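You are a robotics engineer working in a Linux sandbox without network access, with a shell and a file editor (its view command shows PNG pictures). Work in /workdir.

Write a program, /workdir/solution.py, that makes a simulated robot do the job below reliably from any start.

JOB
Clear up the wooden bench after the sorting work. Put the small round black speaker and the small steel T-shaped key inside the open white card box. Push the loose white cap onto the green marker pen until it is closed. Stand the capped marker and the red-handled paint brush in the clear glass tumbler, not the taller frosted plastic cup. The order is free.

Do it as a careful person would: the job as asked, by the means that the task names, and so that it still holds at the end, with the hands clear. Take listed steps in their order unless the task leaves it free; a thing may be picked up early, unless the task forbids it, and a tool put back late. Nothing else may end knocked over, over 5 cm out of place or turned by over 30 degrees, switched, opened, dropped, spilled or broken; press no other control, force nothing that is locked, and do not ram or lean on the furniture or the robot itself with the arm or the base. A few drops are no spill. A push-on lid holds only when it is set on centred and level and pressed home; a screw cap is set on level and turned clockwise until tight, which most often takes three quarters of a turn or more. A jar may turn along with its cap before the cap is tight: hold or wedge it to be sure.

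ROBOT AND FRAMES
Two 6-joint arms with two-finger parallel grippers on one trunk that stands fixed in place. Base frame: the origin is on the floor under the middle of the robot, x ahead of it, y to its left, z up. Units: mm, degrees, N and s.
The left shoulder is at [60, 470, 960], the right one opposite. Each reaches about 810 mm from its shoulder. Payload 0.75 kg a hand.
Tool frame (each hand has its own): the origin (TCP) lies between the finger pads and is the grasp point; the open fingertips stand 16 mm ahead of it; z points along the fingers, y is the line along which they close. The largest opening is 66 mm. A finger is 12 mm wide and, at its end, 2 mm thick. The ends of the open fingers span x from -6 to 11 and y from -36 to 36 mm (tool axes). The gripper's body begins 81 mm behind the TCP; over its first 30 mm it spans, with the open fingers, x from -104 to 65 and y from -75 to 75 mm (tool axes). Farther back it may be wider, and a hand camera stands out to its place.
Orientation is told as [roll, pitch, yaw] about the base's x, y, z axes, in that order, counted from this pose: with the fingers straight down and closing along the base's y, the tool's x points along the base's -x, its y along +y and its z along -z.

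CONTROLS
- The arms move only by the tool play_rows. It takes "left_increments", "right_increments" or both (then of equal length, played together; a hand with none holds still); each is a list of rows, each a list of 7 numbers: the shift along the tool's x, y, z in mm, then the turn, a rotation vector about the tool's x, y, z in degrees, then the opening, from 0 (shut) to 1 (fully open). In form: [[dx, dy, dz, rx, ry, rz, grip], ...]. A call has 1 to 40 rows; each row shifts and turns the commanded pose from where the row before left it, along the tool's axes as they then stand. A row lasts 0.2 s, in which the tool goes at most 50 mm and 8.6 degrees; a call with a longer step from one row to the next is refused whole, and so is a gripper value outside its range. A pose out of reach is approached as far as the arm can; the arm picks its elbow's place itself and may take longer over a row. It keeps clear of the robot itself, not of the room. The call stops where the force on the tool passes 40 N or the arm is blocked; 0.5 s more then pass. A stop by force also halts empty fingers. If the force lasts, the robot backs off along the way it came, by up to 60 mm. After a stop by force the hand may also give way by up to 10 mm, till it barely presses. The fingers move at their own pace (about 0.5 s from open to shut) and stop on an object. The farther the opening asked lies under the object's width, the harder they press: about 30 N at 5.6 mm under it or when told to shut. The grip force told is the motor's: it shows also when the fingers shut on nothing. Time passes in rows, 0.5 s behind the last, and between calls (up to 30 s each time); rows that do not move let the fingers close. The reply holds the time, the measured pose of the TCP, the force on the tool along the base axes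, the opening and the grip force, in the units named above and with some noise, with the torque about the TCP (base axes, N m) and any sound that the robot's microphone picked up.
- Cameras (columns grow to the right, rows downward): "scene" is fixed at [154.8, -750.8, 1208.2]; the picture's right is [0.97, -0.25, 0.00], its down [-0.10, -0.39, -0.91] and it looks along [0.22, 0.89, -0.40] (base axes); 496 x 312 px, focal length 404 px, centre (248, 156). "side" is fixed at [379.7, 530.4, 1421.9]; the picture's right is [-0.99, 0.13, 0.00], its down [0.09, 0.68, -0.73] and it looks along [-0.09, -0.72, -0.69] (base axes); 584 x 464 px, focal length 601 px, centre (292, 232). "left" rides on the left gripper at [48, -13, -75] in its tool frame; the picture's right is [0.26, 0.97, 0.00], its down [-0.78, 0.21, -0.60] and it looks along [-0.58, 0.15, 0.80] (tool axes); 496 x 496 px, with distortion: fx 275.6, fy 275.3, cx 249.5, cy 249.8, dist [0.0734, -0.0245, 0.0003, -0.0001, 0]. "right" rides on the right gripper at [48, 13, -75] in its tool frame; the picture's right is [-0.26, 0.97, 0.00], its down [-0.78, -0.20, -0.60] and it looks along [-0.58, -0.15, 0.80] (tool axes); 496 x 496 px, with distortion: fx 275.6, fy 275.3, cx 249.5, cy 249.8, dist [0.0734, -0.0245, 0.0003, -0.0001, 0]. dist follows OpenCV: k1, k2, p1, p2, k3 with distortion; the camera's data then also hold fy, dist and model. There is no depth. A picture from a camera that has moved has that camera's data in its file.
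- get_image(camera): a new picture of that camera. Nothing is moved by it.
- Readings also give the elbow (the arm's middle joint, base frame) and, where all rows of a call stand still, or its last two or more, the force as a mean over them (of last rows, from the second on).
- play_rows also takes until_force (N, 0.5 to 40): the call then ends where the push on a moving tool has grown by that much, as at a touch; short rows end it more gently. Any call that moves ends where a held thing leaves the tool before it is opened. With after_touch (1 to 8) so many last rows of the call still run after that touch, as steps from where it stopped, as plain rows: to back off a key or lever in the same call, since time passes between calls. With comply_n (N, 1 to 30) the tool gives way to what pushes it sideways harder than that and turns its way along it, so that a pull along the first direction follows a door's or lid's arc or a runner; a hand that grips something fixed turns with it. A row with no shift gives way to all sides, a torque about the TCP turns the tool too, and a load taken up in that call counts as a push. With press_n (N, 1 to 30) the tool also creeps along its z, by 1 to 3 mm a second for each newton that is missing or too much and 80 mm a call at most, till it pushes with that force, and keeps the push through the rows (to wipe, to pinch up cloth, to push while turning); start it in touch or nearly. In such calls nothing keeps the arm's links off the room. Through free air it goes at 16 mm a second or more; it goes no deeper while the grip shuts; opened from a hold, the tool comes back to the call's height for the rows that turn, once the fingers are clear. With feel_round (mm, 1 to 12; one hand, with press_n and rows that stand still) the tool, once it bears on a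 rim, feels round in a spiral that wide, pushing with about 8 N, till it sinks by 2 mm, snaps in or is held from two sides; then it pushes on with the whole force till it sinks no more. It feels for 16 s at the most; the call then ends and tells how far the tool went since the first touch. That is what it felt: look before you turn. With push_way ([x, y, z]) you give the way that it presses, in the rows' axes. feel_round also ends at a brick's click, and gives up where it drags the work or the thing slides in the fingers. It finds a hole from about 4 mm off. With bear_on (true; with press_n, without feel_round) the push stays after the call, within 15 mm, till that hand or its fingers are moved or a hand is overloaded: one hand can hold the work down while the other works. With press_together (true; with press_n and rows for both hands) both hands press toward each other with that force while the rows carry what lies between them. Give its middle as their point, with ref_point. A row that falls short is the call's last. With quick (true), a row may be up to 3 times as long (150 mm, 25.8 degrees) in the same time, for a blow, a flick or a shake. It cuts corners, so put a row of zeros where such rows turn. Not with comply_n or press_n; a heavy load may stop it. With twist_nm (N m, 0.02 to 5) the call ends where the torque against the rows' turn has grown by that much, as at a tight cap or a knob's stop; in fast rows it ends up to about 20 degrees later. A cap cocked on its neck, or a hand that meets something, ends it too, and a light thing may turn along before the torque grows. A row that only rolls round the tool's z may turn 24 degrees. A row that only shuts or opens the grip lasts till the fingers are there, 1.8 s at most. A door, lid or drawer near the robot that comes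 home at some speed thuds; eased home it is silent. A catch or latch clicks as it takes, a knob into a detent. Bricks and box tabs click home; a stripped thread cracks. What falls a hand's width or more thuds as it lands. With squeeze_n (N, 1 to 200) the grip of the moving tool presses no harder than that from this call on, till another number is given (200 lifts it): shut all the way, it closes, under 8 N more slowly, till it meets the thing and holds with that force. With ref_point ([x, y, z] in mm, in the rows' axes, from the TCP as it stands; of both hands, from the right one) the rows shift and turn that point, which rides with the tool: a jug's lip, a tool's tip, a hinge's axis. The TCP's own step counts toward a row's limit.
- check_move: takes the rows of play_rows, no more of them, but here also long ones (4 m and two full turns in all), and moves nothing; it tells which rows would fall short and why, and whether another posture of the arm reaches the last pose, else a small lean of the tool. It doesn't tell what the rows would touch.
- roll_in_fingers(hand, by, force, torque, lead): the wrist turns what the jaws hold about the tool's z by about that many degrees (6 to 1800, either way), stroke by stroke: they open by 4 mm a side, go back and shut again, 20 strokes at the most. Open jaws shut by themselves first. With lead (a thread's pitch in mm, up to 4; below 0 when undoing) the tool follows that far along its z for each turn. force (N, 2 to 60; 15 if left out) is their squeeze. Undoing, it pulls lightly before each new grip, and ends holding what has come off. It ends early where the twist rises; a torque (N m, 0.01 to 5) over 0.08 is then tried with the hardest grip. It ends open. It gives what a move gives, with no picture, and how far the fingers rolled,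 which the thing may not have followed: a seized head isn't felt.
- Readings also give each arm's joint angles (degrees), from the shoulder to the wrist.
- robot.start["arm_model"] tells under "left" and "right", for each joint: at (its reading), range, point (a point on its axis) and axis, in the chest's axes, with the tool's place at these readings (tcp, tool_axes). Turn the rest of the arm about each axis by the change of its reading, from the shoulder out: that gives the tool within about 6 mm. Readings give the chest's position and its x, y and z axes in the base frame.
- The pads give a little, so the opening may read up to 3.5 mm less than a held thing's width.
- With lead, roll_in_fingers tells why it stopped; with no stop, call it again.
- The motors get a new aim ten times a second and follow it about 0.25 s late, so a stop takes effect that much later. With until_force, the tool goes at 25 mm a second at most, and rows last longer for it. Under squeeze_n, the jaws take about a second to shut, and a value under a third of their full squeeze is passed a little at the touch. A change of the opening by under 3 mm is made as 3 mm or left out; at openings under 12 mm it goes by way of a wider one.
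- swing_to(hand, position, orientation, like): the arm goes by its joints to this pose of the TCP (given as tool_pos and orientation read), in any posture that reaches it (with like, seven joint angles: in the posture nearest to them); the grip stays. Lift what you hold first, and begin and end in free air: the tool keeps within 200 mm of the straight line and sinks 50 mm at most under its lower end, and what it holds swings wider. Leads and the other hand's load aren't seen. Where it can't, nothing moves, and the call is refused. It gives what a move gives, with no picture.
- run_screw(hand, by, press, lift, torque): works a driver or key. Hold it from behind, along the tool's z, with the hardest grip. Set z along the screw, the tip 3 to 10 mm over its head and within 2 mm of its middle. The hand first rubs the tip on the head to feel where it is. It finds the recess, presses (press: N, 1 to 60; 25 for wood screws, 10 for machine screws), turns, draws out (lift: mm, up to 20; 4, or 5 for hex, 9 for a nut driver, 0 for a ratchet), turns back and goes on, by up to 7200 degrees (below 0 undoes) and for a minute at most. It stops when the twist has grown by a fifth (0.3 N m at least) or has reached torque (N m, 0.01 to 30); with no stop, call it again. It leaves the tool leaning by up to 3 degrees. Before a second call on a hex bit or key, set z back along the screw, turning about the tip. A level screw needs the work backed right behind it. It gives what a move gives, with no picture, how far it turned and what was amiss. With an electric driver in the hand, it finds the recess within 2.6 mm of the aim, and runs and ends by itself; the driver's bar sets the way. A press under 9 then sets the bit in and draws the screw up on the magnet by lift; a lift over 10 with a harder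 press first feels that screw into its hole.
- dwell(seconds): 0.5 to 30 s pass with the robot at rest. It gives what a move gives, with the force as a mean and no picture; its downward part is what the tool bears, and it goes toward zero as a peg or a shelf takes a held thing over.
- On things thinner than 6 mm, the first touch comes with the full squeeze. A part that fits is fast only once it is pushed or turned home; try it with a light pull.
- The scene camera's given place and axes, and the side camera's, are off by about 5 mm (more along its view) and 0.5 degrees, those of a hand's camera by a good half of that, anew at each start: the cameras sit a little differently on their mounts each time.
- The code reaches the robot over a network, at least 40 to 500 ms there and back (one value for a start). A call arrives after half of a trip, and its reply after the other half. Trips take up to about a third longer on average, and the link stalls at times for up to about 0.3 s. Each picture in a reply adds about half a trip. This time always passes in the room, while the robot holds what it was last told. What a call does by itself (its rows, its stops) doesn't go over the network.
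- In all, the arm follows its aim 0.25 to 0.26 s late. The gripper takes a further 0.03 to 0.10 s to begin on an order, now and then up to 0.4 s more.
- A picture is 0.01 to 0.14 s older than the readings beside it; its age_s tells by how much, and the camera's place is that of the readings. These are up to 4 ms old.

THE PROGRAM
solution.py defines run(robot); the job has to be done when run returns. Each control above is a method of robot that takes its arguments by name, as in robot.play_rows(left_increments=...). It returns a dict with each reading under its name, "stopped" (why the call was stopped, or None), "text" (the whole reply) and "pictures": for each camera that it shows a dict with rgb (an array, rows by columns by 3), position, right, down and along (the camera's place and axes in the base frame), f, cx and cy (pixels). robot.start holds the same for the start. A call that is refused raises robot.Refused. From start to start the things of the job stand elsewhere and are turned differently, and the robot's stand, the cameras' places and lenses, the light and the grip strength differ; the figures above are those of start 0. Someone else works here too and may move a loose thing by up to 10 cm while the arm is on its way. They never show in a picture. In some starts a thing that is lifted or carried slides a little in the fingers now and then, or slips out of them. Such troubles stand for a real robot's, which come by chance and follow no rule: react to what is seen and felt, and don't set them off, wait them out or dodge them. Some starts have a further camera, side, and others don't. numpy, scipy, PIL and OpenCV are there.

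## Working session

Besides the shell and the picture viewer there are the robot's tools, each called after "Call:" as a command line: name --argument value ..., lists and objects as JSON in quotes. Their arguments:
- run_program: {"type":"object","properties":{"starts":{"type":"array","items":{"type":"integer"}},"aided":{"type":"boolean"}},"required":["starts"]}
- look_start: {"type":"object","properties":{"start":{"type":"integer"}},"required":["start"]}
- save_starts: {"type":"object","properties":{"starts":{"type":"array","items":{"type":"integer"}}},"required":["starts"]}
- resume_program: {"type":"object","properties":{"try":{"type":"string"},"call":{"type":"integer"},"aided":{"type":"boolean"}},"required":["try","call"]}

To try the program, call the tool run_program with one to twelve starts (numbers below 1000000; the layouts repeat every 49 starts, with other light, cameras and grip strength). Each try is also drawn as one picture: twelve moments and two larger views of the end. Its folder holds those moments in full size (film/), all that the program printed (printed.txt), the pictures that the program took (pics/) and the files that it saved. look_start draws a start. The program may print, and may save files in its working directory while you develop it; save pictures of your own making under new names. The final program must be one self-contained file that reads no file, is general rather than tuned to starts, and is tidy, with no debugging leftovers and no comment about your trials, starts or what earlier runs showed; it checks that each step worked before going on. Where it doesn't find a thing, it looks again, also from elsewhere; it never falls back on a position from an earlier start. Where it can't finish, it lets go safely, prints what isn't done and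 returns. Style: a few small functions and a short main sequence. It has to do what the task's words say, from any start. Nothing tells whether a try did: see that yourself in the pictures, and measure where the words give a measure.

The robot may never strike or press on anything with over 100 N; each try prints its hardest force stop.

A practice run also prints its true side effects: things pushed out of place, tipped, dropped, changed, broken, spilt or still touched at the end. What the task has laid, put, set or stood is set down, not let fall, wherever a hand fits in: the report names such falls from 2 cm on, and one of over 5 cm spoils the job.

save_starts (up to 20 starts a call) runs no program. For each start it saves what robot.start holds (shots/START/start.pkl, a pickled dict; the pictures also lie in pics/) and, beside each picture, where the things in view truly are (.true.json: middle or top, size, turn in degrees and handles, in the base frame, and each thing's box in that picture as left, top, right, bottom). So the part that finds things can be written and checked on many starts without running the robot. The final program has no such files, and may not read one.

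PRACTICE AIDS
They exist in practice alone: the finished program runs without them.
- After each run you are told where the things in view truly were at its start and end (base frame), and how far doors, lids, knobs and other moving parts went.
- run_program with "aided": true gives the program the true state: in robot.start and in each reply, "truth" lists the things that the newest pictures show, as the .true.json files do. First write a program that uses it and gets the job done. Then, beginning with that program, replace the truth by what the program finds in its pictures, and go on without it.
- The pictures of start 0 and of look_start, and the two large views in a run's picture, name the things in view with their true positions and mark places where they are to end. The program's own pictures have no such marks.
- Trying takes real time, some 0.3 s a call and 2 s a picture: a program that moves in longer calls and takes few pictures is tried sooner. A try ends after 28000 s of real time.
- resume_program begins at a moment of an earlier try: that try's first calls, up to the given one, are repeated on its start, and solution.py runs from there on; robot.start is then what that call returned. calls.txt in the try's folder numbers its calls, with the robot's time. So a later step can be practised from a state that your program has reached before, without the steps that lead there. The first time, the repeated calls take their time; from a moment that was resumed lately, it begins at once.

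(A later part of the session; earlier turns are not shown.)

```bash
cd /workdir; cat src/c_view.py src/d_things.py src/e_find.py
```

```text
# ---------------------------------------------------------------- pictures and self-calibration

TONE_AXES = np.float32([[1 / 3, 1 / 3, 1 / 3], [1, -1, 0], [0, -1, 1]]).T  # light, red, blue
CALIBRATION_SPREAD = np.array([1, 1, 1, 3, 3, 3, 3, 3, 3, 0.25, 0.25, 0.25, 2, 2, 2, 0.2, 0.2])


class View:
    """A hand camera's picture, placed by its arm's present calibration."""

    def __init__(self, arm, picture):
        self.arm, self.read_q = arm, arm.read_q
        self.rgb = np.ascontiguousarray(picture["rgb"])
        self.tones = cv2.GaussianBlur(np.log(self.rgb + np.float32(12)) @ TONE_AXES, (0, 0), 0.7)
        axes = np.column_stack([picture["right"], picture["down"], picture["along"]])
        read = pose(picture["position"] - arm.shoulder, Rotation.from_matrix(axes).as_matrix())
        self.mount = inv(links(self.read_q)[2]) @ read
        self.focal = np.array([picture["f"], picture.get("fy", picture["f"])])
        self.centre = np.array([picture["cx"], picture["cy"]])
        self.dist = np.array(picture.get("dist", np.zeros(5)), float)
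        self.place()
        balls = np.vstack([moved(arm.tool, fingers(arm.width + 1)), arm.other.as_obstacle()])
        self.balls = moved(inv(self.camera), balls)
        self.free = self.free_pixels()

    def camera_for(self, errors):
        tool = self.arm.base_for(errors) @ links(self.read_q + errors[:6])[2]
        return tool @ shift(errors[6:9]) @ self.mount @ turn(errors[9:12])

    def place(self):
        self.camera = self.camera_for(self.arm.errors)
        self.eye = self.camera[:3, 3]

    def free_pixels(self):
        """A mask of the pixels that show nothing of the robot."""
        size = self.rgb.shape[1::-1]
        grid = np.stack(np.meshgrid(*(np.arange(0.5, n, 2) for n in size)), -1)
        rays = unit(np.c_[self.undistort(grid), np.ones(grid.size // 2)])
        centres, radii = self.balls[:, :3], 1.15 * self.balls[:, 3:] + 1.5
        cones = centres / np.sqrt(np.maximum((centres ** 2).sum(1, keepdims=True) - radii ** 2, 1))
        clear = (np.float32(rays) @ np.float32(cones.T)).max(1) < 1
        return cv2.resize(clear.reshape(grid.shape[:2]).astype(np.uint8), size)

    def shows(self, points):
        """Whether each point is in the picture with nothing of the robot in front of it."""
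        local = apply(inv(self.camera), points)
        centres, radii = self.balls[:, :3], self.balls[:, 3]
        along = unit(local) @ centres.T
        last = np.clip(along, 0, np.linalg.norm(local, axis=1, keepdims=True) - 3)
        hidden = ((centres ** 2).sum(1) - 2 * last * along + last ** 2 < radii ** 2).any(1)
        pixels = self.project(points)
        return ~hidden & ((pixels > 3) & (pixels < np.subtract(self.rgb.shape[1::-1], 4))).all(1)

    def project(self, points):
        """Pixels of these points; far outside the picture for those out of view."""
        local = apply(inv(self.camera), points)
        flat = local[..., :2] / np.maximum(local[..., 2:], 1e-3)
        r2 = np.minimum((flat ** 2).sum(-1, keepdims=True), 2.5)
        pixels = flat * (1 + self.dist[0] * r2 + self.dist[1] * r2 ** 2) * self.focal + self.centre
        return np.clip(pixels, -2000, 2500)

    def sample(self, pixels):
        """The tones at these rows of pixels, and whether each is free."""
        pixels = pixels.astype(np.float32)
        return (cv2.remap(self.tones, pixels, None, cv2.INTER_LINEAR, borderMode=cv2.BORDER_REPLICATE),
                cv2.remap(self.free, pixels, None, cv2.INTER_NEAREST) > 0)

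    def undistort(self, pixels):
        flat = (np.reshape(pixels, (-1, 1, 2)) - self.centre) / self.focal
        return cv2.undistortPoints(flat, np.eye(3), self.dist).reshape(-1, 2)


def features(view):
    grey = cv2.GaussianBlur(cv2.cvtColor(view.rgb, cv2.COLOR_RGB2GRAY), (0, 0), 0.7)
    mask = cv2.erode(view.free, np.ones((9, 9)))
    sift = cv2.SIFT_create(1200, contrastThreshold=0.012, enable_precise_upscale=True)
    points, marks = sift.detectAndCompute(grey, mask)
    if len(points) < 10:
        return np.zeros((2, 2)), np.zeros((2, 128), np.float32)
    return view.undistort([p.pt for p in points]), np.sqrt(marks / marks.sum(1, keepdims=True))


def matches(first, second):
    """Index pairs of the features that two pictures share."""
    apart = 1 - first[1] @ second[1].T
    best, two = apart.argmin(1), np.partition(apart, 1, axis=1)
    mutual = apart.argmin(0)[best] == np.arange(len(best))
    found = np.nonzero(mutual & (two[:, 0] < 0.55 * two[:, 1]))[0]
    if len(found) >= 12:
        _, fits = cv2.findEssentialMat(first[0][found], second[0][best[found]], np.eye(3),
                                       cv2.RANSAC, 0.99, 0.005, 200)
        if fits is not None and fits.sum() >= 12:
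            return np.column_stack([found, best[found]])[fits[:, 0] > 0]
    return np.zeros((0, 2), int)


def sightings(views):
    """For each sighting of a landmark in three or more views: view, landmark, image point."""
    found = [features(view) for view in views]
    first = np.cumsum([0] + [len(f[0]) for f in found])
    pairs = np.vstack([matches(found[i], found[j]) + first[[i, j]]
                       for i, j in itertools.combinations(range(len(views)), 2)])
    graph = sparse.coo_matrix((np.ones(len(pairs)), pairs.T), shape=(first[-1],) * 2)
    mark = sparse.csgraph.connected_components(graph, directed=False)[1]
    seen_in = np.repeat(np.arange(len(views)), np.diff(first))
    distinct = np.bincount(np.unique(np.column_stack([mark, seen_in]), axis=0)[:, 0])
    keep = ((distinct >= 3) & (distinct == np.bincount(mark)))[mark]
    if keep.sum() < 200:
        raise Trouble("the hand cameras see too little to calibrate the arms")
    points = np.vstack([f[0] for f in found])
    return seen_in[keep], np.unique(mark[keep], return_inverse=True)[1], points[keep]


def summed(index, values):
    out = np.zeros((index.max() + 1,) + values.shape[1:])
    np.add.at(out, index, values)
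    return out


def triangulate(cameras, mark, flat):
    rays = unit(np.einsum("nij,nj->ni", cameras[:, :3, :3], np.c_[flat, np.ones(len(flat))]))
    across = 1.001 * np.eye(3) - rays[:, :, None] * rays[:, None]
    aim = across @ (cameras[:, :3, 3] + 400 * rays)[..., None]
    return np.linalg.solve(summed(mark, across), summed(mark, aim))[..., 0]


def camera_motion(view, arms):
    """How the camera shifts and turns (own axes; mm, rad) with each calibration value."""
    out = np.zeros((6, len(arms), len(CALIBRATION_SPREAD)))
    for k, step in enumerate(np.eye(len(CALIBRATION_SPREAD)) * 0.01):
        change = inv(view.camera) @ view.camera_for(view.arm.errors + step)
        spin = (change - change.T)[[2, 0, 1], [1, 2, 0]] / 2
        out[:, arms.index(view.arm), k] = np.r_[change[:3, 3], spin] / 0.01
    return out.reshape(6, -1)


def adjust(arms, views, seen_in, mark, flat, places, tolerance):
    """One robust Gauss-Newton step on the arms' errors and the landmarks; gives the misfits."""
    cameras = np.array([view.camera for view in views])[seen_in]
    local = np.einsum("nji,nj->ni", cameras[:, :3, :3], places[mark] - cameras[:, :3, 3])
    depth, focal = np.maximum(local[:, 2:], 30), views[0].focal[0]
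    miss = (local[:, :2] / depth - flat) * focal
    size = np.where(local[:, 2] > 60, np.linalg.norm(miss, axis=1), 1e3)
    weight = (1 / np.hypot(tolerance, size))[:, None, None]
    by_local = np.concatenate([np.tile(np.eye(2), (len(flat), 1, 1)),
                               -(local[:, :2] / depth)[..., None]], 2) * (focal / depth)[..., None]
    by_local, miss = by_local * weight, miss[..., None] * weight
    by_place = by_local @ cameras[:, :3, :3].transpose(0, 2, 1)
    by_error = np.concatenate([-by_local, np.cross(by_local, local[:, None])], 2)
    by_error = by_error @ np.array([camera_motion(view, arms) for view in views])[seen_in]
    own = np.linalg.inv(summed(mark, by_place.transpose(0, 2, 1) @ by_place) + np.eye(3) / 150 ** 2)
    shared = summed(mark, by_place.transpose(0, 2, 1) @ by_error)
    pull = summed(mark, by_place.transpose(0, 2, 1) @ miss)
    errors = np.concatenate([arm.errors for arm in arms])
    prior = np.tile(4 / CALIBRATION_SPREAD ** 2, len(arms))
    by_error, tied = by_error.reshape(-1, len(errors)), (own @ shared).reshape(-1, len(errors))
    normal = by_error.T @ by_error + np.diag(prior) - tied.T @ shared.reshape(tied.shape)
    step = -np.linalg.solve(normal, by_error.T @ miss.ravel() + prior * errors - tied.T @ pull.ravel())
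    places -= (own @ (pull + (shared @ step)[..., None]))[..., 0]
    for arm, value in zip(arms, (errors + step).reshape(len(arms), -1)):
        arm.set_errors(value)
    for view in views:
        view.place()
    return size


def calibrate(arms, views):
    """Finds the joints' zero errors and the cameras' seats; gives the well-seen landmarks."""
    seen_in, mark, flat = sightings(views)
    for tolerances in ([30, 30, 15, 8, 4], [4, 2, 2, 1, 1, 0.7, 0.7, 0.7]):
        places = triangulate(np.array([view.camera for view in views])[seen_in], mark, flat)
        for tolerance in tolerances:
            misfit = adjust(arms, views, seen_in, mark, flat, places, tolerance)
    if np.median(misfit) > 1.2:
        raise Trouble("the arms' calibration does not fit the pictures")
    rays = unit(places[mark] - np.array([view.eye for view in views])[seen_in])
    count = np.bincount(mark)
    parallax = 1 - np.linalg.norm(summed(mark, rays), axis=1) / count
    return places[(summed(mark, misfit) / count < 1) & (parallax > 0.004)]


# ---------------------------------------------------------------- the things' shapes

UPRIGHT, UPSIDE_DOWN, LYING = np.eye(4), turn(X, 180), turn(X, 90)


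class Part:
    """A cone or wedge along z between two half sizes; ink says how its outline shows."""

    def __init__(self, ink, low, high, size, top_size=None, square=False):
        self.ink = ink
        angles = np.linspace(0, 2 * np.pi, 20, endpoint=False)
        ring = [[1, 1], [-1, 1], [-1, -1], [1, -1]] if square else np.c_[np.cos(angles), np.sin(angles)]
        self.rings = np.array([np.c_[np.multiply(ring, half), np.full(len(ring), z)]
                               for z, half in ((low, size), (high, top_size or size))])
        self.corners = self.rings.reshape(-1, 3)

    def skin(self):
        """Points about 3 mm apart on the side walls."""
        def between(a, b):
            return np.linspace(a, b, int(np.linalg.norm(a - b, axis=-1).max() / 3) + 2)
        return between(*between(self.rings, np.roll(self.rings, 1, 1)).swapaxes(0, 1)).reshape(-1, 3)


class Thing:
    """A thing's shape and where it is: pose on the bench, or hold in the frame of a hand."""

    def __init__(self, name, parts, rests, turns=360):
        self.name, self.turns = name, turns
        self.pose = self.hold = None
        self.shape(parts, rests)

    def shape(self, parts, rests):
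        self.parts = parts
        self.points = np.vstack([part.skin() for part in parts])
        self.centre = (self.points.min(0) + self.points.max(0)) / 2
        self.tree = cKDTree(self.points)
        self.balls = np.c_[self.points, np.zeros(len(self.points))][::len(self.points) // 80]
        self.rests = [rest @ shift(-self.centre) for rest in rests]
        self.rests = [shift(0, 0, -apply(rest, self.points)[:, 2].min()) @ rest for rest in self.rests]

    @property
    def middle(self):
        return apply(self.pose, self.centre)

    def distance(self, points):
        return self.tree.query(apply(inv(self.pose), points), distance_upper_bound=90)[0]


BARREL = [Part("green", -54, -42, 8.5), Part("pale", -42, 19, 8.5), Part("green", 19, 33.5, 8.5)]
NECK = [Part("pale", 33.5, 49, 5.5, 4.3), Part("green", 49, 54.5, 2.3, 1.2)]
CAP_SEAT = shift(0, 0, 33.5)
BRUSH_HANDLE = [(-85, 3), (-74, 7.5), (-52, 10), (-18, 7.5), (-3, 9.5), (10, 16), (15, 16)]
BOX_HEIGHT, BOX_FLOOR, TUMBLER_HEIGHT, TUMBLER_FLOOR = 58, 2, 92, 15


def make_things():
    handle = [Part("red", low, high, (a, 4), (b, 4), square=True)
              for (low, a), (high, b) in zip(BRUSH_HANDLE, BRUSH_HANDLE[1:])]
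    return [
        Thing("marker", BARREL + NECK, [LYING]),
        Thing("brush", handle + [Part("pale", 15, 48, (16.5, 6.5), square=True),
                                 Part("dark", 48, 85, (17, 6), (19, 5), square=True)], [LYING]),
        Thing("box", [Part("pale", 0, BOX_HEIGHT, (55.5, 35.5), square=True),
                      Part("light line", BOX_HEIGHT, BOX_HEIGHT, (54.5, 34.5), square=True)], [UPRIGHT], 180),
        Thing("tumbler", [Part(None, 0, TUMBLER_HEIGHT, 31, 38.5),
                          Part("dark line", TUMBLER_HEIGHT, TUMBLER_HEIGHT, 39)], [UPRIGHT], 0),
        Thing("cup", [Part("pale", 0, 126, 41, 29), Part(None, 126, 126.1, 29, 1)], [UPRIGHT], 0),
        Thing("speaker", [Part("dark", 0, 9, 10.5), Part("dark", 9, 12, 11, 20),
                          Part("dark", 12, 15, 20)], [UPRIGHT, UPSIDE_DOWN], 0),
        Thing("cap", [Part("pale", 0, 36, 8.5), Part("hole", 0, 0, 5.5)], [UPRIGHT, LYING], 180),
        Thing("key", [Part("steel", -30.5, -6.5, 1.7), Part("steel", -6.5, 23.5, 2.75, square=True),
                      Part("dark", 23.5, 30.5, (13, 3.2), square=True)], [LYING])]


# ---------------------------------------------------------------- fitting a shape to pictures

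def edge_strength(ink, tones):
    """How much the rows of tones, from inside to outside, look like this ink's edge at each place."""
    inner, outer = np.roll(tones, 3, 1), np.roll(tones, -3, 1)
    if ink.endswith("line"):
        ridge = (tones - (np.roll(inner, 2, 1) + np.roll(outer, -2, 1)) / 2)[..., 0]
        strength = ridge * (2.5 if ink == "light line" else -2.5)
    elif ink == "pale":
        strength = np.linalg.norm((inner - outer) * [1, 2.5, 2.5], axis=-1) - 0.08
    else:
        strength = (inner - outer) @ {"dark": -X, "hole": -X, "steel": -1.5 * X, "red": Y, "green": -Y}[ink]
    return np.maximum(strength / (np.abs(strength) + 0.25), -0.1)


def outline(thing, at, view):
    """For each part: its ink, points on its visible outline and their normals in the picture."""
    hulls = []
    for part in thing.parts:
        if part.ink:
            corners = apply(at, part.corners)
            pixels = view.project(corners)
            order = cv2.convexHull(pixels.astype(np.float32), returnPoints=False)[:, 0]
            sides = np.roll(pixels[order], -1, 0) - pixels[order]
            depth = np.linalg.norm(corners.mean(0) - view.eye)
            hulls.append((part.ink, corners[order], pixels[order], sides, depth))
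    for ink, corners, pixels, sides, depth in hulls:
        run = np.r_[0, np.cumsum(np.linalg.norm(sides, axis=1))]
        steps = np.interp(np.arange(1, run[-1], max(3, run[-1] / 70)), run, np.arange(len(run)))
        side, share = steps.astype(int), steps[:, None] % 1
        points = corners[side] * (1 - share) + np.roll(corners, -1, 0)[side] * share
        normals = unit(sides[side, ::-1] * [1, -1])
        outside = view.project(points) + 0.7 * normals
        shown = np.ones(len(points), bool)
        for its_ink, _, its_pixels, its_sides, its_depth in hulls:
            if its_pixels is not pixels and "line" not in ink + its_ink and (its_ink == ink or its_depth < depth):
                shown &= ((outside[:, None] - its_pixels) * its_sides[:, ::-1] * [1, -1]).sum(-1).max(1) > 0
        if shown.any():
            yield ink, points[shown], normals[shown]


def edge_evidence(thing, at, views, frame, reach):
    """For each outline point: the edge's strength along its normal, and its run with a change of pose."""
    rows, runs, inks, total = [], [], [], 1
    offsets = np.arange(-reach - 3, reach + 3.1, 0.5)
    for view in views:
        for ink, points, normals in outline(thing, at, view):
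            pixels = view.project(points)
            tones = view.sample(pixels[:, None] + offsets[:, None] * normals[:, None])[0]
            seen = view.shows(points)
            slope = np.stack([((view.project(points + 0.1 * way) - pixels) * normals).sum(1) * 10
                              for way in frame[:3, :3].T], 1)
            rows.append(edge_strength(ink, tones)[seen, 6:-6])
            runs.append(np.c_[slope, np.radians(np.cross(apply(inv(frame), points), slope))][seen])
            inks += [ink] * seen.sum()
            total += len(seen)
    return rows, runs, np.array(inks), len(inks) / total


def fit(thing, guess, views, frame, spread):
    """Shifts and turns the guess, along frame's axes by about spread, onto the edges in the views.

    Gives the pose, and how well the edges of its worst shown ink bear it out (0 to 1).
    """
    for scale in (1, 0.3, 0.1):
        reach = int(np.clip(30 * scale, 3, 30))
        rows, runs, inks, seen = edge_evidence(thing, guess, views, frame, reach)
        if len(inks) < 12 or seen < 0.15:
            return guess, 0.0
        rows, runs, best = np.vstack(rows), np.vstack(runs), np.zeros(6)
        for step in np.outer([1, 0.5, 0.25, 0.1], spread) * scale:
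            blur = np.sqrt(np.mean((runs * step) ** 2) * 6) / 2
            smooth = ndimage.gaussian_filter1d(rows, blur + 0.01, axis=1, mode="constant")
            trials = np.vstack([best, best + step * RANDOM.normal(size=(400, 6))])
            places = np.clip(np.rint(2 * (trials @ runs.T + reach)), 0, 4 * reach).astype(int)
            found = smooth[np.arange(len(rows)), places]
            choice = np.argmax(found.mean(1) - 0.003 * ((trials / np.add(spread, 1e-6)) ** 2).sum(1))
            best = trials[choice]
        guess = frame @ shift(best[:3]) @ turn(best[3:]) @ inv(frame) @ guess
    support = ndimage.maximum_filter1d(rows, 3, axis=1)[np.arange(len(rows)), places[choice]]
    return guess, min(support[inks == ink].mean() for ink in set(inks) if np.mean(inks == ink) > 0.12)


def fit_on_bench(thing, guess, views, spread):
    middle = apply(guess, thing.centre)
    return fit(thing, guess, views, shift(middle), [spread, spread, 0, 0, 0, 1.5 * spread])


# ---------------------------------------------------------------- searching the bench

CELL = 2
GRID = np.stack(np.meshgrid(np.arange(-80.0, 440, CELL), np.arange(-500.0, 500, CELL), [0.0],
                            indexing="ij"), -1)[:, :, 0]


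class Chart:
    """What some views show of the bench, as seen from straight above."""

    def __init__(self, views, wall):
        self.views, self.wall, self.levels = views, wall, {}

    def tones(self, height):
        """The views' median tones, less the wood's, in a level plane; nan where none sees it."""
        if height not in self.levels:
            layers = [np.full(GRID.shape, np.nan, np.float32)]
            for view in self.views:
                tones, free = view.sample(view.project(GRID + height * Z))
                free &= np.linalg.norm(GRID - view.eye, axis=-1) < 2 * view.eye[2]
                wood = free & (GRID[..., 0] > 0) & (GRID[..., 0] < self.wall)
                if wood.sum() > 500:
                    layers.append(np.where(free[..., None], tones - np.median(tones[wood], 0), np.nan))
            middle = np.isfinite(layers).sum(0, keepdims=True) // 2
            self.levels[height] = np.take_along_axis(np.sort(layers, 0), middle, 0)[0]
        return self.levels[height]

    def ink(self, ink, height):
        """How much, from 0 to 1, each cell shows this ink on something of that height."""
        if ink.endswith("line") or ink == "steel":
            light = np.nan_to_num(self.tones(height if height > 20 else 5)[..., 0])
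            thin = cv2.MORPH_TOPHAT if ink == "light line" else cv2.MORPH_BLACKHAT
            return np.clip(4 * cv2.morphologyEx(light, thin, np.ones((5, 5))), 0, 1)
        amounts = []
        for level in (5, min(height, BOX_HEIGHT) if height > 20 else 5):
            light, red, blue = np.moveaxis(np.nan_to_num(self.tones(level)), -1, 0)
            amounts.append({"dark": (-light - 0.1) / 0.55, "red": red / 0.7, "green": -red / 0.7,
                            "pale": np.minimum((blue - red) / 0.18, 1.5 + 2 * light)}[ink])
        return np.clip(np.minimum(*amounts), 0, 1)

    def wood(self):
        light, red, blue = np.moveaxis(self.tones(5), -1, 0)
        return (red > -0.09) & (red < 0.25) & (blue > -0.09) & (blue < 0.1) & (light > -0.9)

    def edges(self):
        """The turn of the wood's strip, and the places of its front and back edge."""
        cells = GRID[self.wood() & (np.abs(GRID[..., 1]) < 350)]
        found = []
        for angle in np.arange(-12, 12, 0.25):
            counts, places = np.histogram(cells @ turn(Z, angle)[:3, 0], np.arange(-121, 480, CELL))
            rise = np.convolve(counts, [1] * 5 + [-1] * 5, "same")
            front = np.argmax(rise * (places[:-1] < 30))
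            back = np.argmin(rise * (places[:-1] > self.wall - 40))
            found.append((rise[front] - rise[back], angle, places[front], places[back]))
        return max(found)[1:]

    def candidates(self, thing, rest, count=6):
        """The poses in this rest at which the chart looks most like the thing."""
        height = round(apply(rest, thing.points)[:, 2].max())
        maps = {part.ink: self.ink(part.ink, height) for part in thing.parts if part.ink not in (None, "hole")}
        spins = [turn(Z, angle) @ rest for angle in range(0, max(thing.turns, 1), 10)]
        scores = np.array([[cv2.filter2D(shown, -1, stencil(thing, at, ink)) for ink, shown in maps.items()]
                           for at in spins])
        scores = (scores.mean(1) + scores.min(1)) / 2
        best = np.where((GRID[..., 0] > -8) & (GRID[..., 0] < self.wall - 5) & (np.abs(GRID[..., 1]) < 440), scores.max(0), 0)
        for _ in range(count):
            cell = np.unravel_index(best.argmax(), best.shape)
            if best[cell] > 0.1:
                yield shift(GRID[cell]) @ spins[scores[:, cell[0], cell[1]].argmax()], best[cell]
            best[np.linalg.norm(GRID - GRID[cell], axis=-1) < 25] = 0


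def stencil(thing, at, ink):
    """A filter that answers with 1 to the top view of this ink's parts and to nothing around them."""
    half = int(np.abs(apply(at, thing.points)[:, :2]).max() / CELL) + 5
    inside = np.zeros((2 * half + 1,) * 2, np.uint8)
    for part in thing.parts:
        if part.ink == ink:
            hull = cv2.convexHull((16 * (apply(at, part.corners)[:, 1::-1] / CELL + half)).astype(np.int32))
            if ink.endswith("line"):
                cv2.polylines(inside, [hull], True, 255, 1, cv2.LINE_AA, 4)
            else:
                cv2.fillConvexPoly(inside, hull, 255, cv2.LINE_8, 4)
    around = cv2.dilate(inside, np.ones((9, 9))) - cv2.dilate(inside, np.ones((3, 3)))
    return inside / inside.sum() - 1.5 * around / around.sum()


def best_views(views, thing, at):
    """The few views that show this pose fully and from nearest."""
    points = apply(at, thing.balls[:, :3])
    worth = [view.shows(points).mean() ** 3 / np.linalg.norm(view.eye - points[0])
             for view in views]
    return [views[k] for k in np.argsort(worth)[-5:]]
```

```bash
cd /workdir; cat src/f_room.py src/g_pick.py
```

```text
# ---------------------------------------------------------------- the room and ways through it

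class Room:
    """The arms, the bench and the things on it.

    The bench's frame has z up from its top and x from its front edge toward the wall.
    """

    def __init__(self, robot):
        self.robot = robot
        self.arms = [Arm(robot, "left"), Arm(robot, "right")]
        self.arms[0].other, self.arms[1].other = self.arms[::-1]
        self.wall = 480.0
        self.survey = []
        self.things = make_things()

    def change_frame(self, frame):
        for arm in self.arms:
            arm.stand = inv(frame) @ arm.stand
            arm.set_errors(arm.errors)
        for view in self.survey:
            view.place()

    def picture(self, arm):
        picture = self.robot.get_image(camera=arm.name)["pictures"][arm.name]
        return View(arm, picture)

    def clearance(self, arm, q, opening=None, touching=()):
        """The least distance from the arm and its load to what it is not meant to touch."""
        balls = arm.balls(q, max(arm.width, arm.opening) if opening is None else opening)
        if arm.load:
            balls = np.vstack([moved(arm.tool_at(q) @ arm.load.hold, arm.load.balls), balls])
        centres, radii = balls[:, :3], balls[:, 3]
        away = self.wall - centres[:, 0]
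        first = -len(PALM_BALLS) - 7 if "bench" in touching else 0
        away[first:] = np.minimum(away, centres[:, 2])[first:]
        robot = moved(arm.stand, TRUNK_BALLS) if "other arm" in touching else arm.other.as_obstacle()
        away = np.minimum(away, (cdist(centres, robot[:, :3]) - robot[:, 3]).min(1))
        for thing in self.standing(touching):
            away = np.minimum(away, thing.distance(centres))
        return (away - radii).min()

    def route(self, arm, goal):
        """Joint angles to pass through on a free way to the goal."""
        margin = min(25, self.clearance(arm, arm.q), self.clearance(arm, goal)) - 4

        def free(a, b):
            steps = np.linspace(a, b, int(np.abs((b - a) * [2, 2, 2, 1, 1, 1]).max() / 4) + 2)
            return all(self.clearance(arm, q) > margin for q in RANDOM.permutation(steps))

        if free(arm.q, goal):
            return [goal]
        trees = [[arm.q]], [[goal]]
        for spread in np.linspace(4, 40, 250):
            via = arm.q + RANDOM.uniform() * (goal - arm.q) + RANDOM.normal(0, spread, 6)
            via = np.clip(via - [0, spread / 2, 0, 0, 0, 0], JOINT_LOW, JOINT_HIGH)
            if self.clearance(arm, via) < margin + 10:
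                continue
            ways = [min(tree, key=lambda way: np.linalg.norm(way[-1] - via)) for tree in trees]
            joined = [free(way[-1], via) for way in ways]
            if all(joined):
                return ways[0][1:] + [via] + ways[1][::-1]
            for tree, way in itertools.compress(zip(trees, ways), joined):
                tree.append(way + [via])
        raise Trouble(f"the {arm.name} arm finds no free way")

    def travel(self, arm, goal):
        stops = [arm.q] + self.route(arm, goal)
        stopped = arm.follow([q for a, b in zip(stops, stops[1:]) for q in arm.arc(a, b)])
        if stopped:
            raise Trouble(f"the {arm.name} arm was stopped on its way: {stopped}")

    def park(self, arm):
        """Takes the arm out of the way to its own side; a load stays over the bench."""
        side = np.sign(arm.shoulder[1])
        goal = arm.solve(arm.stand @ shift(290, side * 380, 1060) @ FINGERS_DOWN)
        if arm.load:
            goal = nearest(arm, self.viewpoints(arm, [110, side * 230, 0], 110, (0, 25)) or [goal])
        if np.abs(goal - arm.q).max() > 5:
            self.travel(arm, goal)

    def in_sight(self, arm, q, target, touching=()):
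        """Whether the hand's camera has a free line to the target in this posture."""
        line = np.linspace(apply(arm.tool_at(q), CAMERA_PLACE), target, 25)[:-1]
        robot = arm.other.as_obstacle() if "other arm" not in touching else moved(arm.stand, TRUNK_BALLS)
        return ((cdist(line, robot[:, :3]) > robot[:, 3] + 10).all()
                and all(thing.distance(line).min() > 15 for thing in self.standing(touching)))

    def viewpoints(self, arm, target, reach, slant, touching=()):
        """Free postures in which the fingers point at the target from about that far away."""
        postures = []
        for farther in np.linspace(0, 300, 600):
            aim = shift(target) @ lean(RANDOM.uniform(*slant) + farther / 15) @ turn(Z, RANDOM.uniform(0, 360))
            q = arm.solve(aim @ FINGERS_DOWN @ shift(0, 0, -reach - max(farther - 60, 0)))
            if (q is not None and q[2] > 45 and (np.abs(q[[3, 5]]) < 125).all()
                    and self.clearance(arm, q) > 30 and self.in_sight(arm, q, target, touching)):
                postures.append(q)
            if len(postures) == 30:
                break
        return postures

    def standing(self, but=()):
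        """The things that are known to be on the bench."""
        return [thing for thing in self.things if thing.pose is not None and thing not in but]


def nearest(arm, postures):
    return postures[cdist(postures, [arm.q]).argmin()]


def survey_view(room, arm, target, reach):
    """Takes a picture of the target from a posture unlike the earlier ones."""
    earlier = [view.read_q for view in room.survey if view.arm is arm] or [arm.q]
    postures = room.viewpoints(arm, target, reach, (5, 30))
    if postures:
        novelty = cdist(postures, earlier).min(1) - 0.25 * cdist(postures, [arm.q])[:, 0]
        room.travel(arm, postures[novelty.argmax()])
        room.survey.append(room.picture(arm))


def bench_frame(marks):
    """The bench's frame and its depth, from the landmarks that lie in its top."""
    heights = marks[np.abs(marks[:, 2] + 40) < 140, 2]
    level = heights[np.argmax((np.abs(heights[:, None] - heights) < 4).sum(1))]
    ones, plane = np.c_[marks[:, :2], np.ones(len(marks))], np.array([0, 0, level])
    for tolerance in (8, 5, 3, 2, 2):
        top = np.abs(ones @ plane - marks[:, 2]) < tolerance
        plane = np.linalg.lstsq(ones[top], marks[top, 2], rcond=None)[0]
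    level = shift(0, 0, plane[2]) @ turn(np.degrees([plane[1], -plane[0], 0]))
    flat = apply(inv(level), marks[top])
    flat = flat[cKDTree(flat).query(flat, 4)[0][:, -1] < 45]
    frames = [turn(Z, angle) for angle in np.arange(-85, 85, 0.25)]
    spans = np.array([np.percentile(flat @ frame[:3, 0], [0.2, 99.8]) for frame in frames])
    best = np.argmin(spans[:, 1] - spans[:, 0])
    return level @ frames[best] @ shift(spans[best, 0] * X), np.ptp(spans[best])


def measure_bench(room):
    frame, room.wall = bench_frame(calibrate(room.arms, room.survey))
    room.change_frame(frame)
    angle, front, back = Chart(room.survey, room.wall).edges()
    room.change_frame(turn(Z, angle) @ shift(front * X))
    room.wall = back - front


def survey(room):
    """Looks over the bench, and from the pictures calibrates the arms and measures the bench."""
    for arm in room.arms:
        room.park(arm)
    for arm, side in zip(room.arms, (1, -1)):
        for along in (200, 120, 40, 0, 80, 160):
            survey_view(room, arm, [450, side * along, 0], 330)
        room.park(arm)
    measure_bench(room)
    for arm, side in zip(room.arms, (1, -1)):
        for along in (300, 220, 140, 60, -20, -100, 20, 180):
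            survey_view(room, arm, [room.wall * RANDOM.uniform(0.25, 0.6), side * along, 0], 230)
        room.park(arm)
    measure_bench(room)


# ---------------------------------------------------------------- finding things

def identify(room, thing, chart):
    """Puts the thing where it fits the chart best; tells whether it fits anywhere."""
    found = []
    for rest in thing.rests:
        for guess, likeness in chart.candidates(thing, rest):
            at, support = fit_on_bench(thing, guess, best_views(chart.views, thing, guess), 3)
            points = apply(at, thing.balls[:, :3])
            apart = all(np.mean(other.distance(points) < 6) < 0.25 for other in room.standing([thing]))
            if apart and support > (0.2 if thing.name == "cup" else 0.38):
                found.append((likeness * support ** 2, at))
    if found:
        thing.pose = max(found, key=lambda pair: pair[0])[1]
    return bool(found)


# ---------------------------------------------------------------- planning

def cheapest(cost, bounds, what):
    """The values within the bounds at which the cost is least."""
    found = optimize.differential_evolution(cost, bounds, strategy="randtobest1bin", popsize=14, maxiter=22,
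                                            tol=0, polish=False, seed=RANDOM)
    print(what, found.x, found.fun)
    if found.fun > 100:
        raise Trouble(f"no way to {what}")
    return found.x


def strain(room, arm, tool, margin, **options):
    """A cost for this tool pose: near 0 if it is easy and free, over 100 if it cannot be taken."""
    q = joints_for(inv(arm.base) @ tool)
    if q is None:
        return 1500 + np.linalg.norm(apply(tool, -WRIST_TO_TCP * Z) - arm.base[:3, 3])
    excess = np.maximum(JOINT_LOW - q, q - JOINT_HIGH)
    spare = room.clearance(arm, q, **options) - margin
    fault = max(-spare, 0) + np.maximum(excess, 0).sum()
    unease = np.maximum(excess + [0, 10, 30, 60, 20, 45], 0) @ [0, 0.1, 0.15, 0.03, 0.1, 0.03]
    return 100 * (fault > 0) + 5 * fault + unease + 0.5 * max(10 - spare, 0)


# ---------------------------------------------------------------- picking up

HOVER = 75
GRIPS = {  # place along the thing's z, width there, tilt toward its z, most sideways lean
    "key": (8, 5.5, 0, 4), "speaker": (13.5, 40, 0, 4), "brush": (-52, 20, 38, 4),
    "marker": (-14, 17, 0, 15), "cap": (24, 17, 0, 6)}


def grip_pose(thing, heading, tilt, sideways):
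    """A tool pose from which the fingers close on the thing; a lying one sets the heading."""
    axis = thing.pose[:3, 2]
    if abs(axis[2]) < 0.7:
        heading = np.degrees(np.arctan2(axis[1], axis[0])) + 180 * (heading % 360 > 180)
    tool = (shift(apply(thing.pose, GRIPS[thing.name][0] * Z)) @ turn(Z, heading) @ turn(X, sideways)
            @ turn(Y, tilt) @ FINGERS_DOWN @ shift(-1, 0, -1))
    tips = moved(tool, fingers(GRIPS[thing.name][1] + 12))
    sunk = max(0, (0.3 if thing.name == "key" else 1.5) - (tips[:, 2] - tips[:, 3]).min())
    return tool @ shift(0, 0, sunk / tool[2, 2])


def plan_grip(room, arm, thing):
    _, width, wanted, most = GRIPS[thing.name]
    opening = min(width + 24, FULL_OPENING)

    def cost(values):
        tool = grip_pose(thing, *values)
        along = np.degrees(np.arcsin(np.clip(tool[:3, 2] @ thing.pose[:3, 2], -1, 1)))
        slant = abs(along - wanted) if wanted else abs(values[1])
        return (strain(room, arm, tool, 4, opening=opening, touching=("bench", thing))
                + strain(room, arm, tool @ shift(0, 0, -25), 4, opening=opening, touching=(thing,))
                + strain(room, arm, tool @ shift(0, 0, -HOVER), 10, opening=FULL_OPENING)
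                + (0.5 if wanted else 0.2) * slant + 0.3 * abs(values[2]))

    return cheapest(cost, [(0, 360), (-42, 42), (-most, most)], f"take the {thing.name}"), opening


def glide(arm, goal, speed, **options):
    """Moves the tool straight to the goal."""
    path = arm.line(arm.tool, goal, speed)
    stopped = arm.follow(path, **options) if path else "out of reach"
    if stopped:
        raise Trouble(f"the {arm.name} hand was stopped: {stopped}")


def pick(room, arm, thing):
    room.park(arm.other)
    values, opening = plan_grip(room, arm, thing)
    arm.opening = FULL_OPENING
    room.travel(arm, arm.solve(grip_pose(thing, *values) @ shift(0, 0, -HOVER)))
    view = room.picture(arm)
    at, support = fit_on_bench(thing, thing.pose, [view], 3)
    print("look", thing.name, support, gap(at, thing.pose))
    thing.pose = at
    tool = grip_pose(thing, *values)
    arm.opening = opening
    glide(arm, tool @ shift(0, 0, -8), 15)
    print("near", gap(arm.tool, tool @ shift(0, 0, -8)))
    glide(arm, tool, 4)
    arm.settle(tool, 1)
    print("at", (inv(tool) @ arm.tool)[:3, 3], arm.force)
    room.picture(arm)
    arm.grip(0, squeeze_n=200)
    print("width", arm.width, (inv(tool) @ arm.tool)[:3, 3], arm.force)
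    thing.hold = inv(arm.tool) @ thing.pose
    thing.hold = shift(0, -apply(thing.hold, GRIPS[thing.name][0] * Z)[1], 0) @ thing.hold
    arm.load, thing.pose = thing, None
    glide(arm, shift(0, 0, 25) @ arm.tool @ shift(0, 0, -25), 12)
    print("lifted", arm.width)


# ---------------------------------------------------------------- two hands together

def plan_meeting(room, arm, other, relation, way_in):
    """Tool poses at which the other hand meets what this one holds, turned about its axis at will."""
    thing = arm.load

    def tools(values):
        at = shift(values[:3]) @ turn(Z, values[3]) @ turn(Y, values[4]) @ turn(Z, values[5])
        return at @ inv(thing.hold), at @ turn(Z, values[6]) @ relation

    def cost(values):
        first, second = tools(values)
        total = (strain(room, arm, first, 25, touching=("other arm",))
                 + strain(room, other, second, 25, touching=("other arm",))
                 + strain(room, other, second @ way_in, 25, touching=("other arm",)))
        if total < 1500:
            mine, theirs = (hand.balls(joints_for(inv(hand.base) @ tool), 30)
                            for hand, tool in ((arm, first), (other, second)))
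            total += 10 * max(0, 15 - (cdist(mine[:, :3], theirs[:, :3]) - mine[:, 3:] - theirs[:, 3]).min())
        return total + 15 * abs(first[:3, 1] @ second[:3, 1]) + 0.05 * values[2] + 0.05 * abs(values[0] - 100)

    bounds = [(-50, room.wall - 100), (-300, 300), (60, 260), (-180, 180), (20, 130), (-180, 180), (-180, 180)]
    return tools(cheapest(cost, bounds, "bring the hands together"))
```

```bash
cd /workdir; cat dev/off.py dev/logger.py dev/res.py dev/exp5.py dev/exp6.py dev/t_find.py; cat tab.py grid.py
```

```text
import sys,pickle,time,glob;sys.path.insert(0,"/workdir")
exec(''.join(open(f).read() for f in sorted(glob.glob('src/*.py'))))
np.set_printoptions(linewidth=200,suppress=True,precision=2)
class FakeRobot:
    def __init__(s,start): s.start=start
def load(run,upto=None):
    L=pickle.load(open(run+'/log.pkl','rb'));r=FakeRobot(L[0][2]);arms={h:Arm(r,h) for h in('left','right')};V=[];arms['left'].other=arms['right'];arms['right'].other=arms['left']
    for i,(n,k,o,*_) in enumerate(L[:upto]):
        if 'left_tool_pos' in o:
            for a in arms.values(): a.read(o)
        for c,p in o.get('pictures',{}).items():
            if c in arms: V.append(View(arms[c],p));V[-1].call=i
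    return list(arms.values()),V
def ortho(v,F,w,h,k,gam=1,step=10):
    u,t=np.meshgrid(np.arange(w[0],w[1],1/k),np.arange(h[0],h[1],1/k))
    px=v.project(apply(F,np.stack([u,t,0*u],-1))).astype('f4')
    im=cv2.remap(v.rgb,px[...,0],px[...,1],cv2.INTER_CUBIC)[:,:,::-1];im=(255*(im/255)**gam).astype('u1').copy();o=im.copy()
    for x in range(-300,300,step):
        cv2.line(o,(int((x-w[0])*k),0),(int((x-w[0])*k),2000),(0,255,255) if x%50==0 else (255,255,0),1)
        cv2.line(o,(0,int((x-h[0])*k)),(2000,int((x-h[0])*k)),(0,255,255) if x%50==0 else (255,255,0),1)
    im=cv2.addWeighted(im,.75,o,.25,0)
    for x in range(-300,300,2*step):
        cv2.putText(im,str(x),(int((x-w[0])*k),10),0,.35,(0,0,255),1);cv2.putText(im,str(x),(0,int((x-h[0])*k)),0,.35,(0,0,255),1)
    return im
def sheet(name,ims,n,S=None):
    if S: ims=[cv2.resize(i,None,fx=S/max(i.shape[:2]),fy=S/max(i.shape[:2]),interpolation=cv2.INTER_AREA) for i in ims]
    h=max(i.shape[0] for i in ims);w=max(i.shape[1] for i in ims)
    ims=[np.pad(i,((0,h-i.shape[0]),(0,w-i.shape[1]),(0,0))) for i in ims]
    while len(ims)%n: ims.append(ims[0]*0)
    cv2.imwrite(name,np.vstack([np.hstack(ims[i:i+n]) for i in range(0,len(ims),n)]))
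import os
def getroom(run,upto=None,fresh=False):
    arms,V=load(run,upto);room=Room(arms[0].robot);room.arms=arms;room.survey=V[2:]
    f=run+'/cal.pkl'
    if os.path.exists(f) and not fresh:
        st,er,room.wall=pickle.load(open(f,'rb'))
        for a,e in zip(arms,er): a.stand=st;a.set_errors(e)
        for v in V: v.place()
    else:
        measure_bench(room);pickle.dump((arms[0].stand,[a.errors for a in arms],room.wall),open(f,'wb'))
    return room
def draw(v,items,box=None,k=2.5,gam=.7):
    im=cv2.resize((255*(v.rgb[:,:,::-1]/255)**gam).astype('u1'),None,fx=k,fy=k,interpolation=cv2.INTER_CUBIC);P=[]
    for th,at,c in items:
        for ink,p,n in outline(th,at,v):
            px=v.project(p);P.append(px)
            for x,s in zip(px,v.shows(p)): cv2.circle(im,tuple(np.rint((x+.5)*k-.5).astype(int)),1,c if s else (255,0,0),-1)
    P=np.clip(np.vstack(P),0,495);c=(P.min(0)+P.max(0))/2;h=box or max(np.ptp(P,axis=0).max()/2+15,40)
    c=np.clip(c,h,496-h) if h<248 else np.array([248,248]);a=(np.maximum(c-h,0)*k).astype(int);b=((c+h)*k).astype(int)
    return im[a[1]:b[1],a[0]:b[0]]
import pickle as _pk
class _Log:
    def __init__(s,r): s._r=r;s.start=r.start;s.Refused=r.Refused;s.L=[('start',{},r.start)]
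    def __getattr__(s,n):
        f=getattr(s._r,n)
        def g(**k):
            o=f(**k);s.L.append((n,k,o));return o
        return g
_run=run
def run(robot):
    np.set_printoptions(linewidth=200,suppress=True,precision=2)
    r=_Log(robot)
    try: _run(r)
    finally: _pk.dump(r.L,open('log.pkl','wb'))
def restore(robot,run):
    room=Room(robot);st,er,room.wall=_pk.load(open(f'/workdir/runs/{run}/cal.pkl','rb'))
    for a,e in zip(room.arms,er): a.stand=st;a.set_errors(e)
    P=_pk.load(open(f'/workdir/runs/{run}/things.pkl','rb'));T={t.name:t for t in room.things}
    for k,t in T.items(): t.pose,t.hold=P[k]
    return room,T
def run(robot):
    import time
    room=Room(robot);survey(room)
    chart=Chart(room.survey,room.wall)
    for th in room.things: identify(room,th,chart)
    T={t.name:t for t in room.things};L,R=room.arms
    pick(room,L,T['cap']);room.picture(L)
    pick(room,R,T['marker']);room.picture(R)
    cap,mk=T['cap'],T['marker'];t=time.process_time()
    way=cap.hold@shift(0,0,40)@inv(cap.hold)
    a,b=plan_meeting(room,R,L,CAP_SEAT@inv(cap.hold),way);print(time.process_time()-t,R.solve(a),L.solve(b))
    room.travel(R,R.solve(a));room.travel(L,L.solve(b@way))
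    vs=[room.picture(L),room.picture(R)]
    for h in (L,R):
        at,q=fit(h.load,h.tool@h.load.hold,vs,h.tool,[2,.5,2,.5,3,.5]);d=inv(h.tool)@at@inv(h.load.hold)
        print(h.load.name,q,d[:3,3],rotvec(d))
    _pk.dump({k:(t.pose,t.hold) for k,t in T.items()},open('things.pkl','wb'))
    _pk.dump((L.stand,[a.errors for a in room.arms],room.wall),open('cal.pkl','wb'))
    seat=R.tool@mk.hold@CAP_SEAT;b=b@inv(a@mk.hold@CAP_SEAT)@seat if 0 else seat@inv(a@mk.hold@CAP_SEAT)@b
    for g in (24,16,10,5,2,0,-3,-6,-10,-15):
        goal=b@cap.hold@shift(0,0,g)@inv(cap.hold)
        s=L.follow(L.line(L.tool,goal,4))
        if g>12: L.settle(goal)
        rel=inv(R.tool@mk.hold@CAP_SEAT)@L.tool@cap.hold
        print(g,s,rel[:3,3],L.force,R.force,L.width,R.width)
        room.picture(L)
        if s: break
    room.picture(R)
def run(robot):
    room,T=restore(robot,'009_start2');L,R=room.arms;cap,mk=T['cap'],T['marker'];L.load=cap;R.load=mk;L.opening=R.opening=0
    b=L.tool@cap.hold@shift(0,0,-40)@inv(cap.hold)
    for rep in range(3):
        o=''
        for g in (70,50,40,34,30,27,24):
            goal=b@cap.hold@shift(0,0,g)@inv(cap.hold)
            s=L.follow(L.line(L.tool,goal,[4,8,2][rep]));o+=str((inv(goal)@L.tool)[:3,3].round(1))
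        print(o)
    print(L.solve(goal)-L.solve(b@cap.hold@shift(0,0,g+10)@inv(cap.hold)))
exec(open('dev/off.py').read())
from tab import truth
NAMES=dict(marker='green marker',cap='marker cap',tumbler='glass tumbler',cup='frosted plastic cup',brush='narrow red paint brush',speaker='small black speaker',key='small steel t key',box='white card insert')
for run in sys.argv[1:]:
    s=int(run.split('start')[1])
    #arms,V=load(run);r=Room(arms[0].robot);r.arms=arms;r.survey=V[2:14];measure_bench(r);print('phase1',r.wall,inv(arms[0].stand)[:3,3],rotvec(inv(arms[0].stand)))
    room=getroom(run,fresh=False);T=truth(s%49);t0=time.time();ch=Chart(room.survey,room.wall);a=room.arms[0]
    #print('phase2',room.wall,inv(a.stand)[:3,3],rotvec(inv(a.stand)))
    for th in make_things():
        if NAMES[th.name] not in T or th.name not in os.environ.get('N',th.name): continue
        tr=apply(a.stand,T[NAMES[th.name]]['centre']);o=''
        for rest in th.rests[:1]:
            for at,sc in ch.candidates(th,rest):
                p,q=fit_on_bench(th,at,best_views(room.survey,th,at),3)
                d=np.linalg.norm((apply(p,th.centre)-tr)[:2])
                o+=' %s%.2f/%.2f(%d)'%('*' if d<15 else '',sc,q,d)
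        print(s,th.name,o)
import json,glob,sys,pickle,os,numpy as np
def truth(s):
    T={}
    for f in glob.glob(f'shots/{s}/pics/*.true.json'):
        for t in json.load(open(f))['things']:
            if 'top' not in t: T[t['name']]=t
    return T
if __name__=='__main__':
  for s in sorted(int(x) for x in os.listdir('shots')):
    T=truth(s)
    d=pickle.load(open(f'shots/{s}/start.pkl','rb'))
    o='%3d '%s
    for n,k in [('green marker','M'),('marker cap','C'),('glass tumbler','G'),('frosted plastic cup','F'),('narrow red paint brush','B'),('small black speaker','S'),('small steel t key','K'),('white card insert','X')]:
        t=T.get(n)
        o+=' %s(%4d,%4d,%4d)'%(k,*t['centre'][:2],t['yaw']) if t else ' %s(     ----     )'%k
    print(o, T['green marker']['foot_top_z'][0], len(d['pictures']))
import sys,cv2,numpy as np,os
out=sys.argv[1];n=int(sys.argv[2]);fs=sys.argv[3:]
S=int(os.environ.get('S',496))
ims=[]
for f in fs:
    im=cv2.imread(f); k=S/max(im.shape[:2]); im=cv2.resize(im,None,fx=k,fy=k,interpolation=cv2.INTER_AREA if k<1 else cv2.INTER_CUBIC)
    im=np.pad(im,((0,S-im.shape[0]),(0,S-im.shape[1]),(0,0))).copy()
    cv2.putText(im,os.path.basename(f)[:-4],(4,16),0,.55,(0,255,255),1); ims.append(im)
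while len(ims)%n: ims.append(ims[0]*0)
cv2.imwrite(out,np.vstack([np.hstack(ims[i:i+n]) for i in range(0,len(ims),n)]))
```

```bash
cd /workdir; ls runs/009_start2 runs/009_start2/pics | tail -50; tail -22 runs/009_start2/calls.txt | cut -c1-150; cat runs/009_start2/printed.txt
```

```text
076_right.json
076_right.png
078_right.json
078_right.png
081_right.json
081_right.png
083_right.json
083_right.png
085_right.json
085_right.png
088_right.json
088_right.png
092_left.json
092_left.png
101_left.json
101_left.png
105_left.json
105_left.png
109_right.json
109_right.png
118_right.json
118_right.png
122_right.json
122_right.png
126_left.json
126_left.png
127_right.json
127_right.png
130_left.json
130_left.png
138_left.json
138_left.png
140_left.json
140_left.png
143_left.json
143_left.png
145_left.json
145_left.png
147_left.json
147_left.png
149_left.json
149_left.png
151_left.json
151_left.png
153_left.json
153_left.png
155_left.json
155_left.png
156_right.json
156_right.png
107 283.0 s play_rows
108 284.0 s play_rows
109 285.1 s play_rows
110 286.1 s play_rows
111 286.3 s get_image
112 287.8 s play_rows
113 288.0 s get_image
114 289.9 s play_rows
115 290.1 s get_image
116 291.9 s play_rows
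117 292.0 s get_image
118 293.8 s play_rows
119 293.9 s get_image
120 295.5 s play_rows
121 295.6 s get_image
122 297.4 s play_rows
123 297.6 s get_image
124 299.1 s play_rows
125 299.3 s get_image
126 301.1 s play_rows
127 301.2 s get_image
128 301.5 s get_image
take the cap [224.56   0.    -0.  ] 0.0011682256533328771
look cap 0.6017550458048576 (np.float64(0.05404557768576753), np.float64(0.5253183771779303))
near (np.float64(1.763861155614799), np.float64(0.2306168471118658))
at [-0.67  1.27 -0.29] [ 5.8 -7.5 -7.5]
width 15.7 [-0.81  2.75 -1.15] [ 15.  -14.3  -1.6]
lifted 15.7
take the marker [14.97  0.   -0.  ] 0.0013925288907706392
look marker 0.6393424587461402 (np.float64(1.3625763571537346), np.float64(0.23855188618892076))
near (np.float64(2.980257503773725), np.float64(0.41376260502380596))
at [-0.1   0.19  0.65] [-3.9 -4.  -7.2]
width 15.4 [-0.59 -0.52 -0.35] [-3.4 -3.2 -1.2]
lifted 15.4
bring the hands together [ 88.65  82.88  99.78  79.14  42.87  42.89 -26.58] 6.060462562066787
3.4770251849999987 [ 62.57  53.37  70.17 -90.56  34.04  76.39] [-25.78  36.61  80.75 -49.12  59.54  58.09]
cap 0.47783409471971855 [-0.88  0.43  0.95] [-0.43 -0.14 -0.39]
marker 0.44778279686031325 [-0.39 -0.02  2.26] [ 0.53 -2.48 -0.62]
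24 None [-0.37 -0.28 24.2 ] [-18.7   8.4  -0.1] [0.3 1.5 3.5] 15.7 15.4
16 None [ 0.2   1.31 14.99] [-3.2  0.4 -8.3] [0.3 1.5 3.5] 15.7 15.4
10 None [-3.33 -0.64 14.47] [-12.2   6.8   2.4] [0.3 1.5 3.5] 15.7 15.4
5 None [-4.63 -1.63  8.78] [-0.1  4.9  5.7] [0.3 1.5 3.5] 15.7 15.4
2 None [-3.33 -2.2   7.47] [7.6 2.  9.2] [0.3 1.5 3.5] 15.7 15.4
0 None [-0.63 -2.68  3.32] [-14.7  13.5   4.6] [0.3 1.5 3.5] 15.7 15.4
-3 None [-1.88 -3.85  0.55] [-0.2  9.9  7.8] [0.3 1.5 3.5] 15.7 15.4
-6 None [-1.24 -1.23 -3.61] [-1.8 11.5  9.2] [0.3 1.5 3.5] 15.7 15.4
-10 None [-1.26 -3.49 -8.19] [-3.9 15.  11.6] [0.3 1.5 3.5] 15.7 15.4
-15 None [ -2.39  -1.96 -11.84] [-7.1 16.7 10.4] [0.3 1.5 3.5] 15.7 15.4
```

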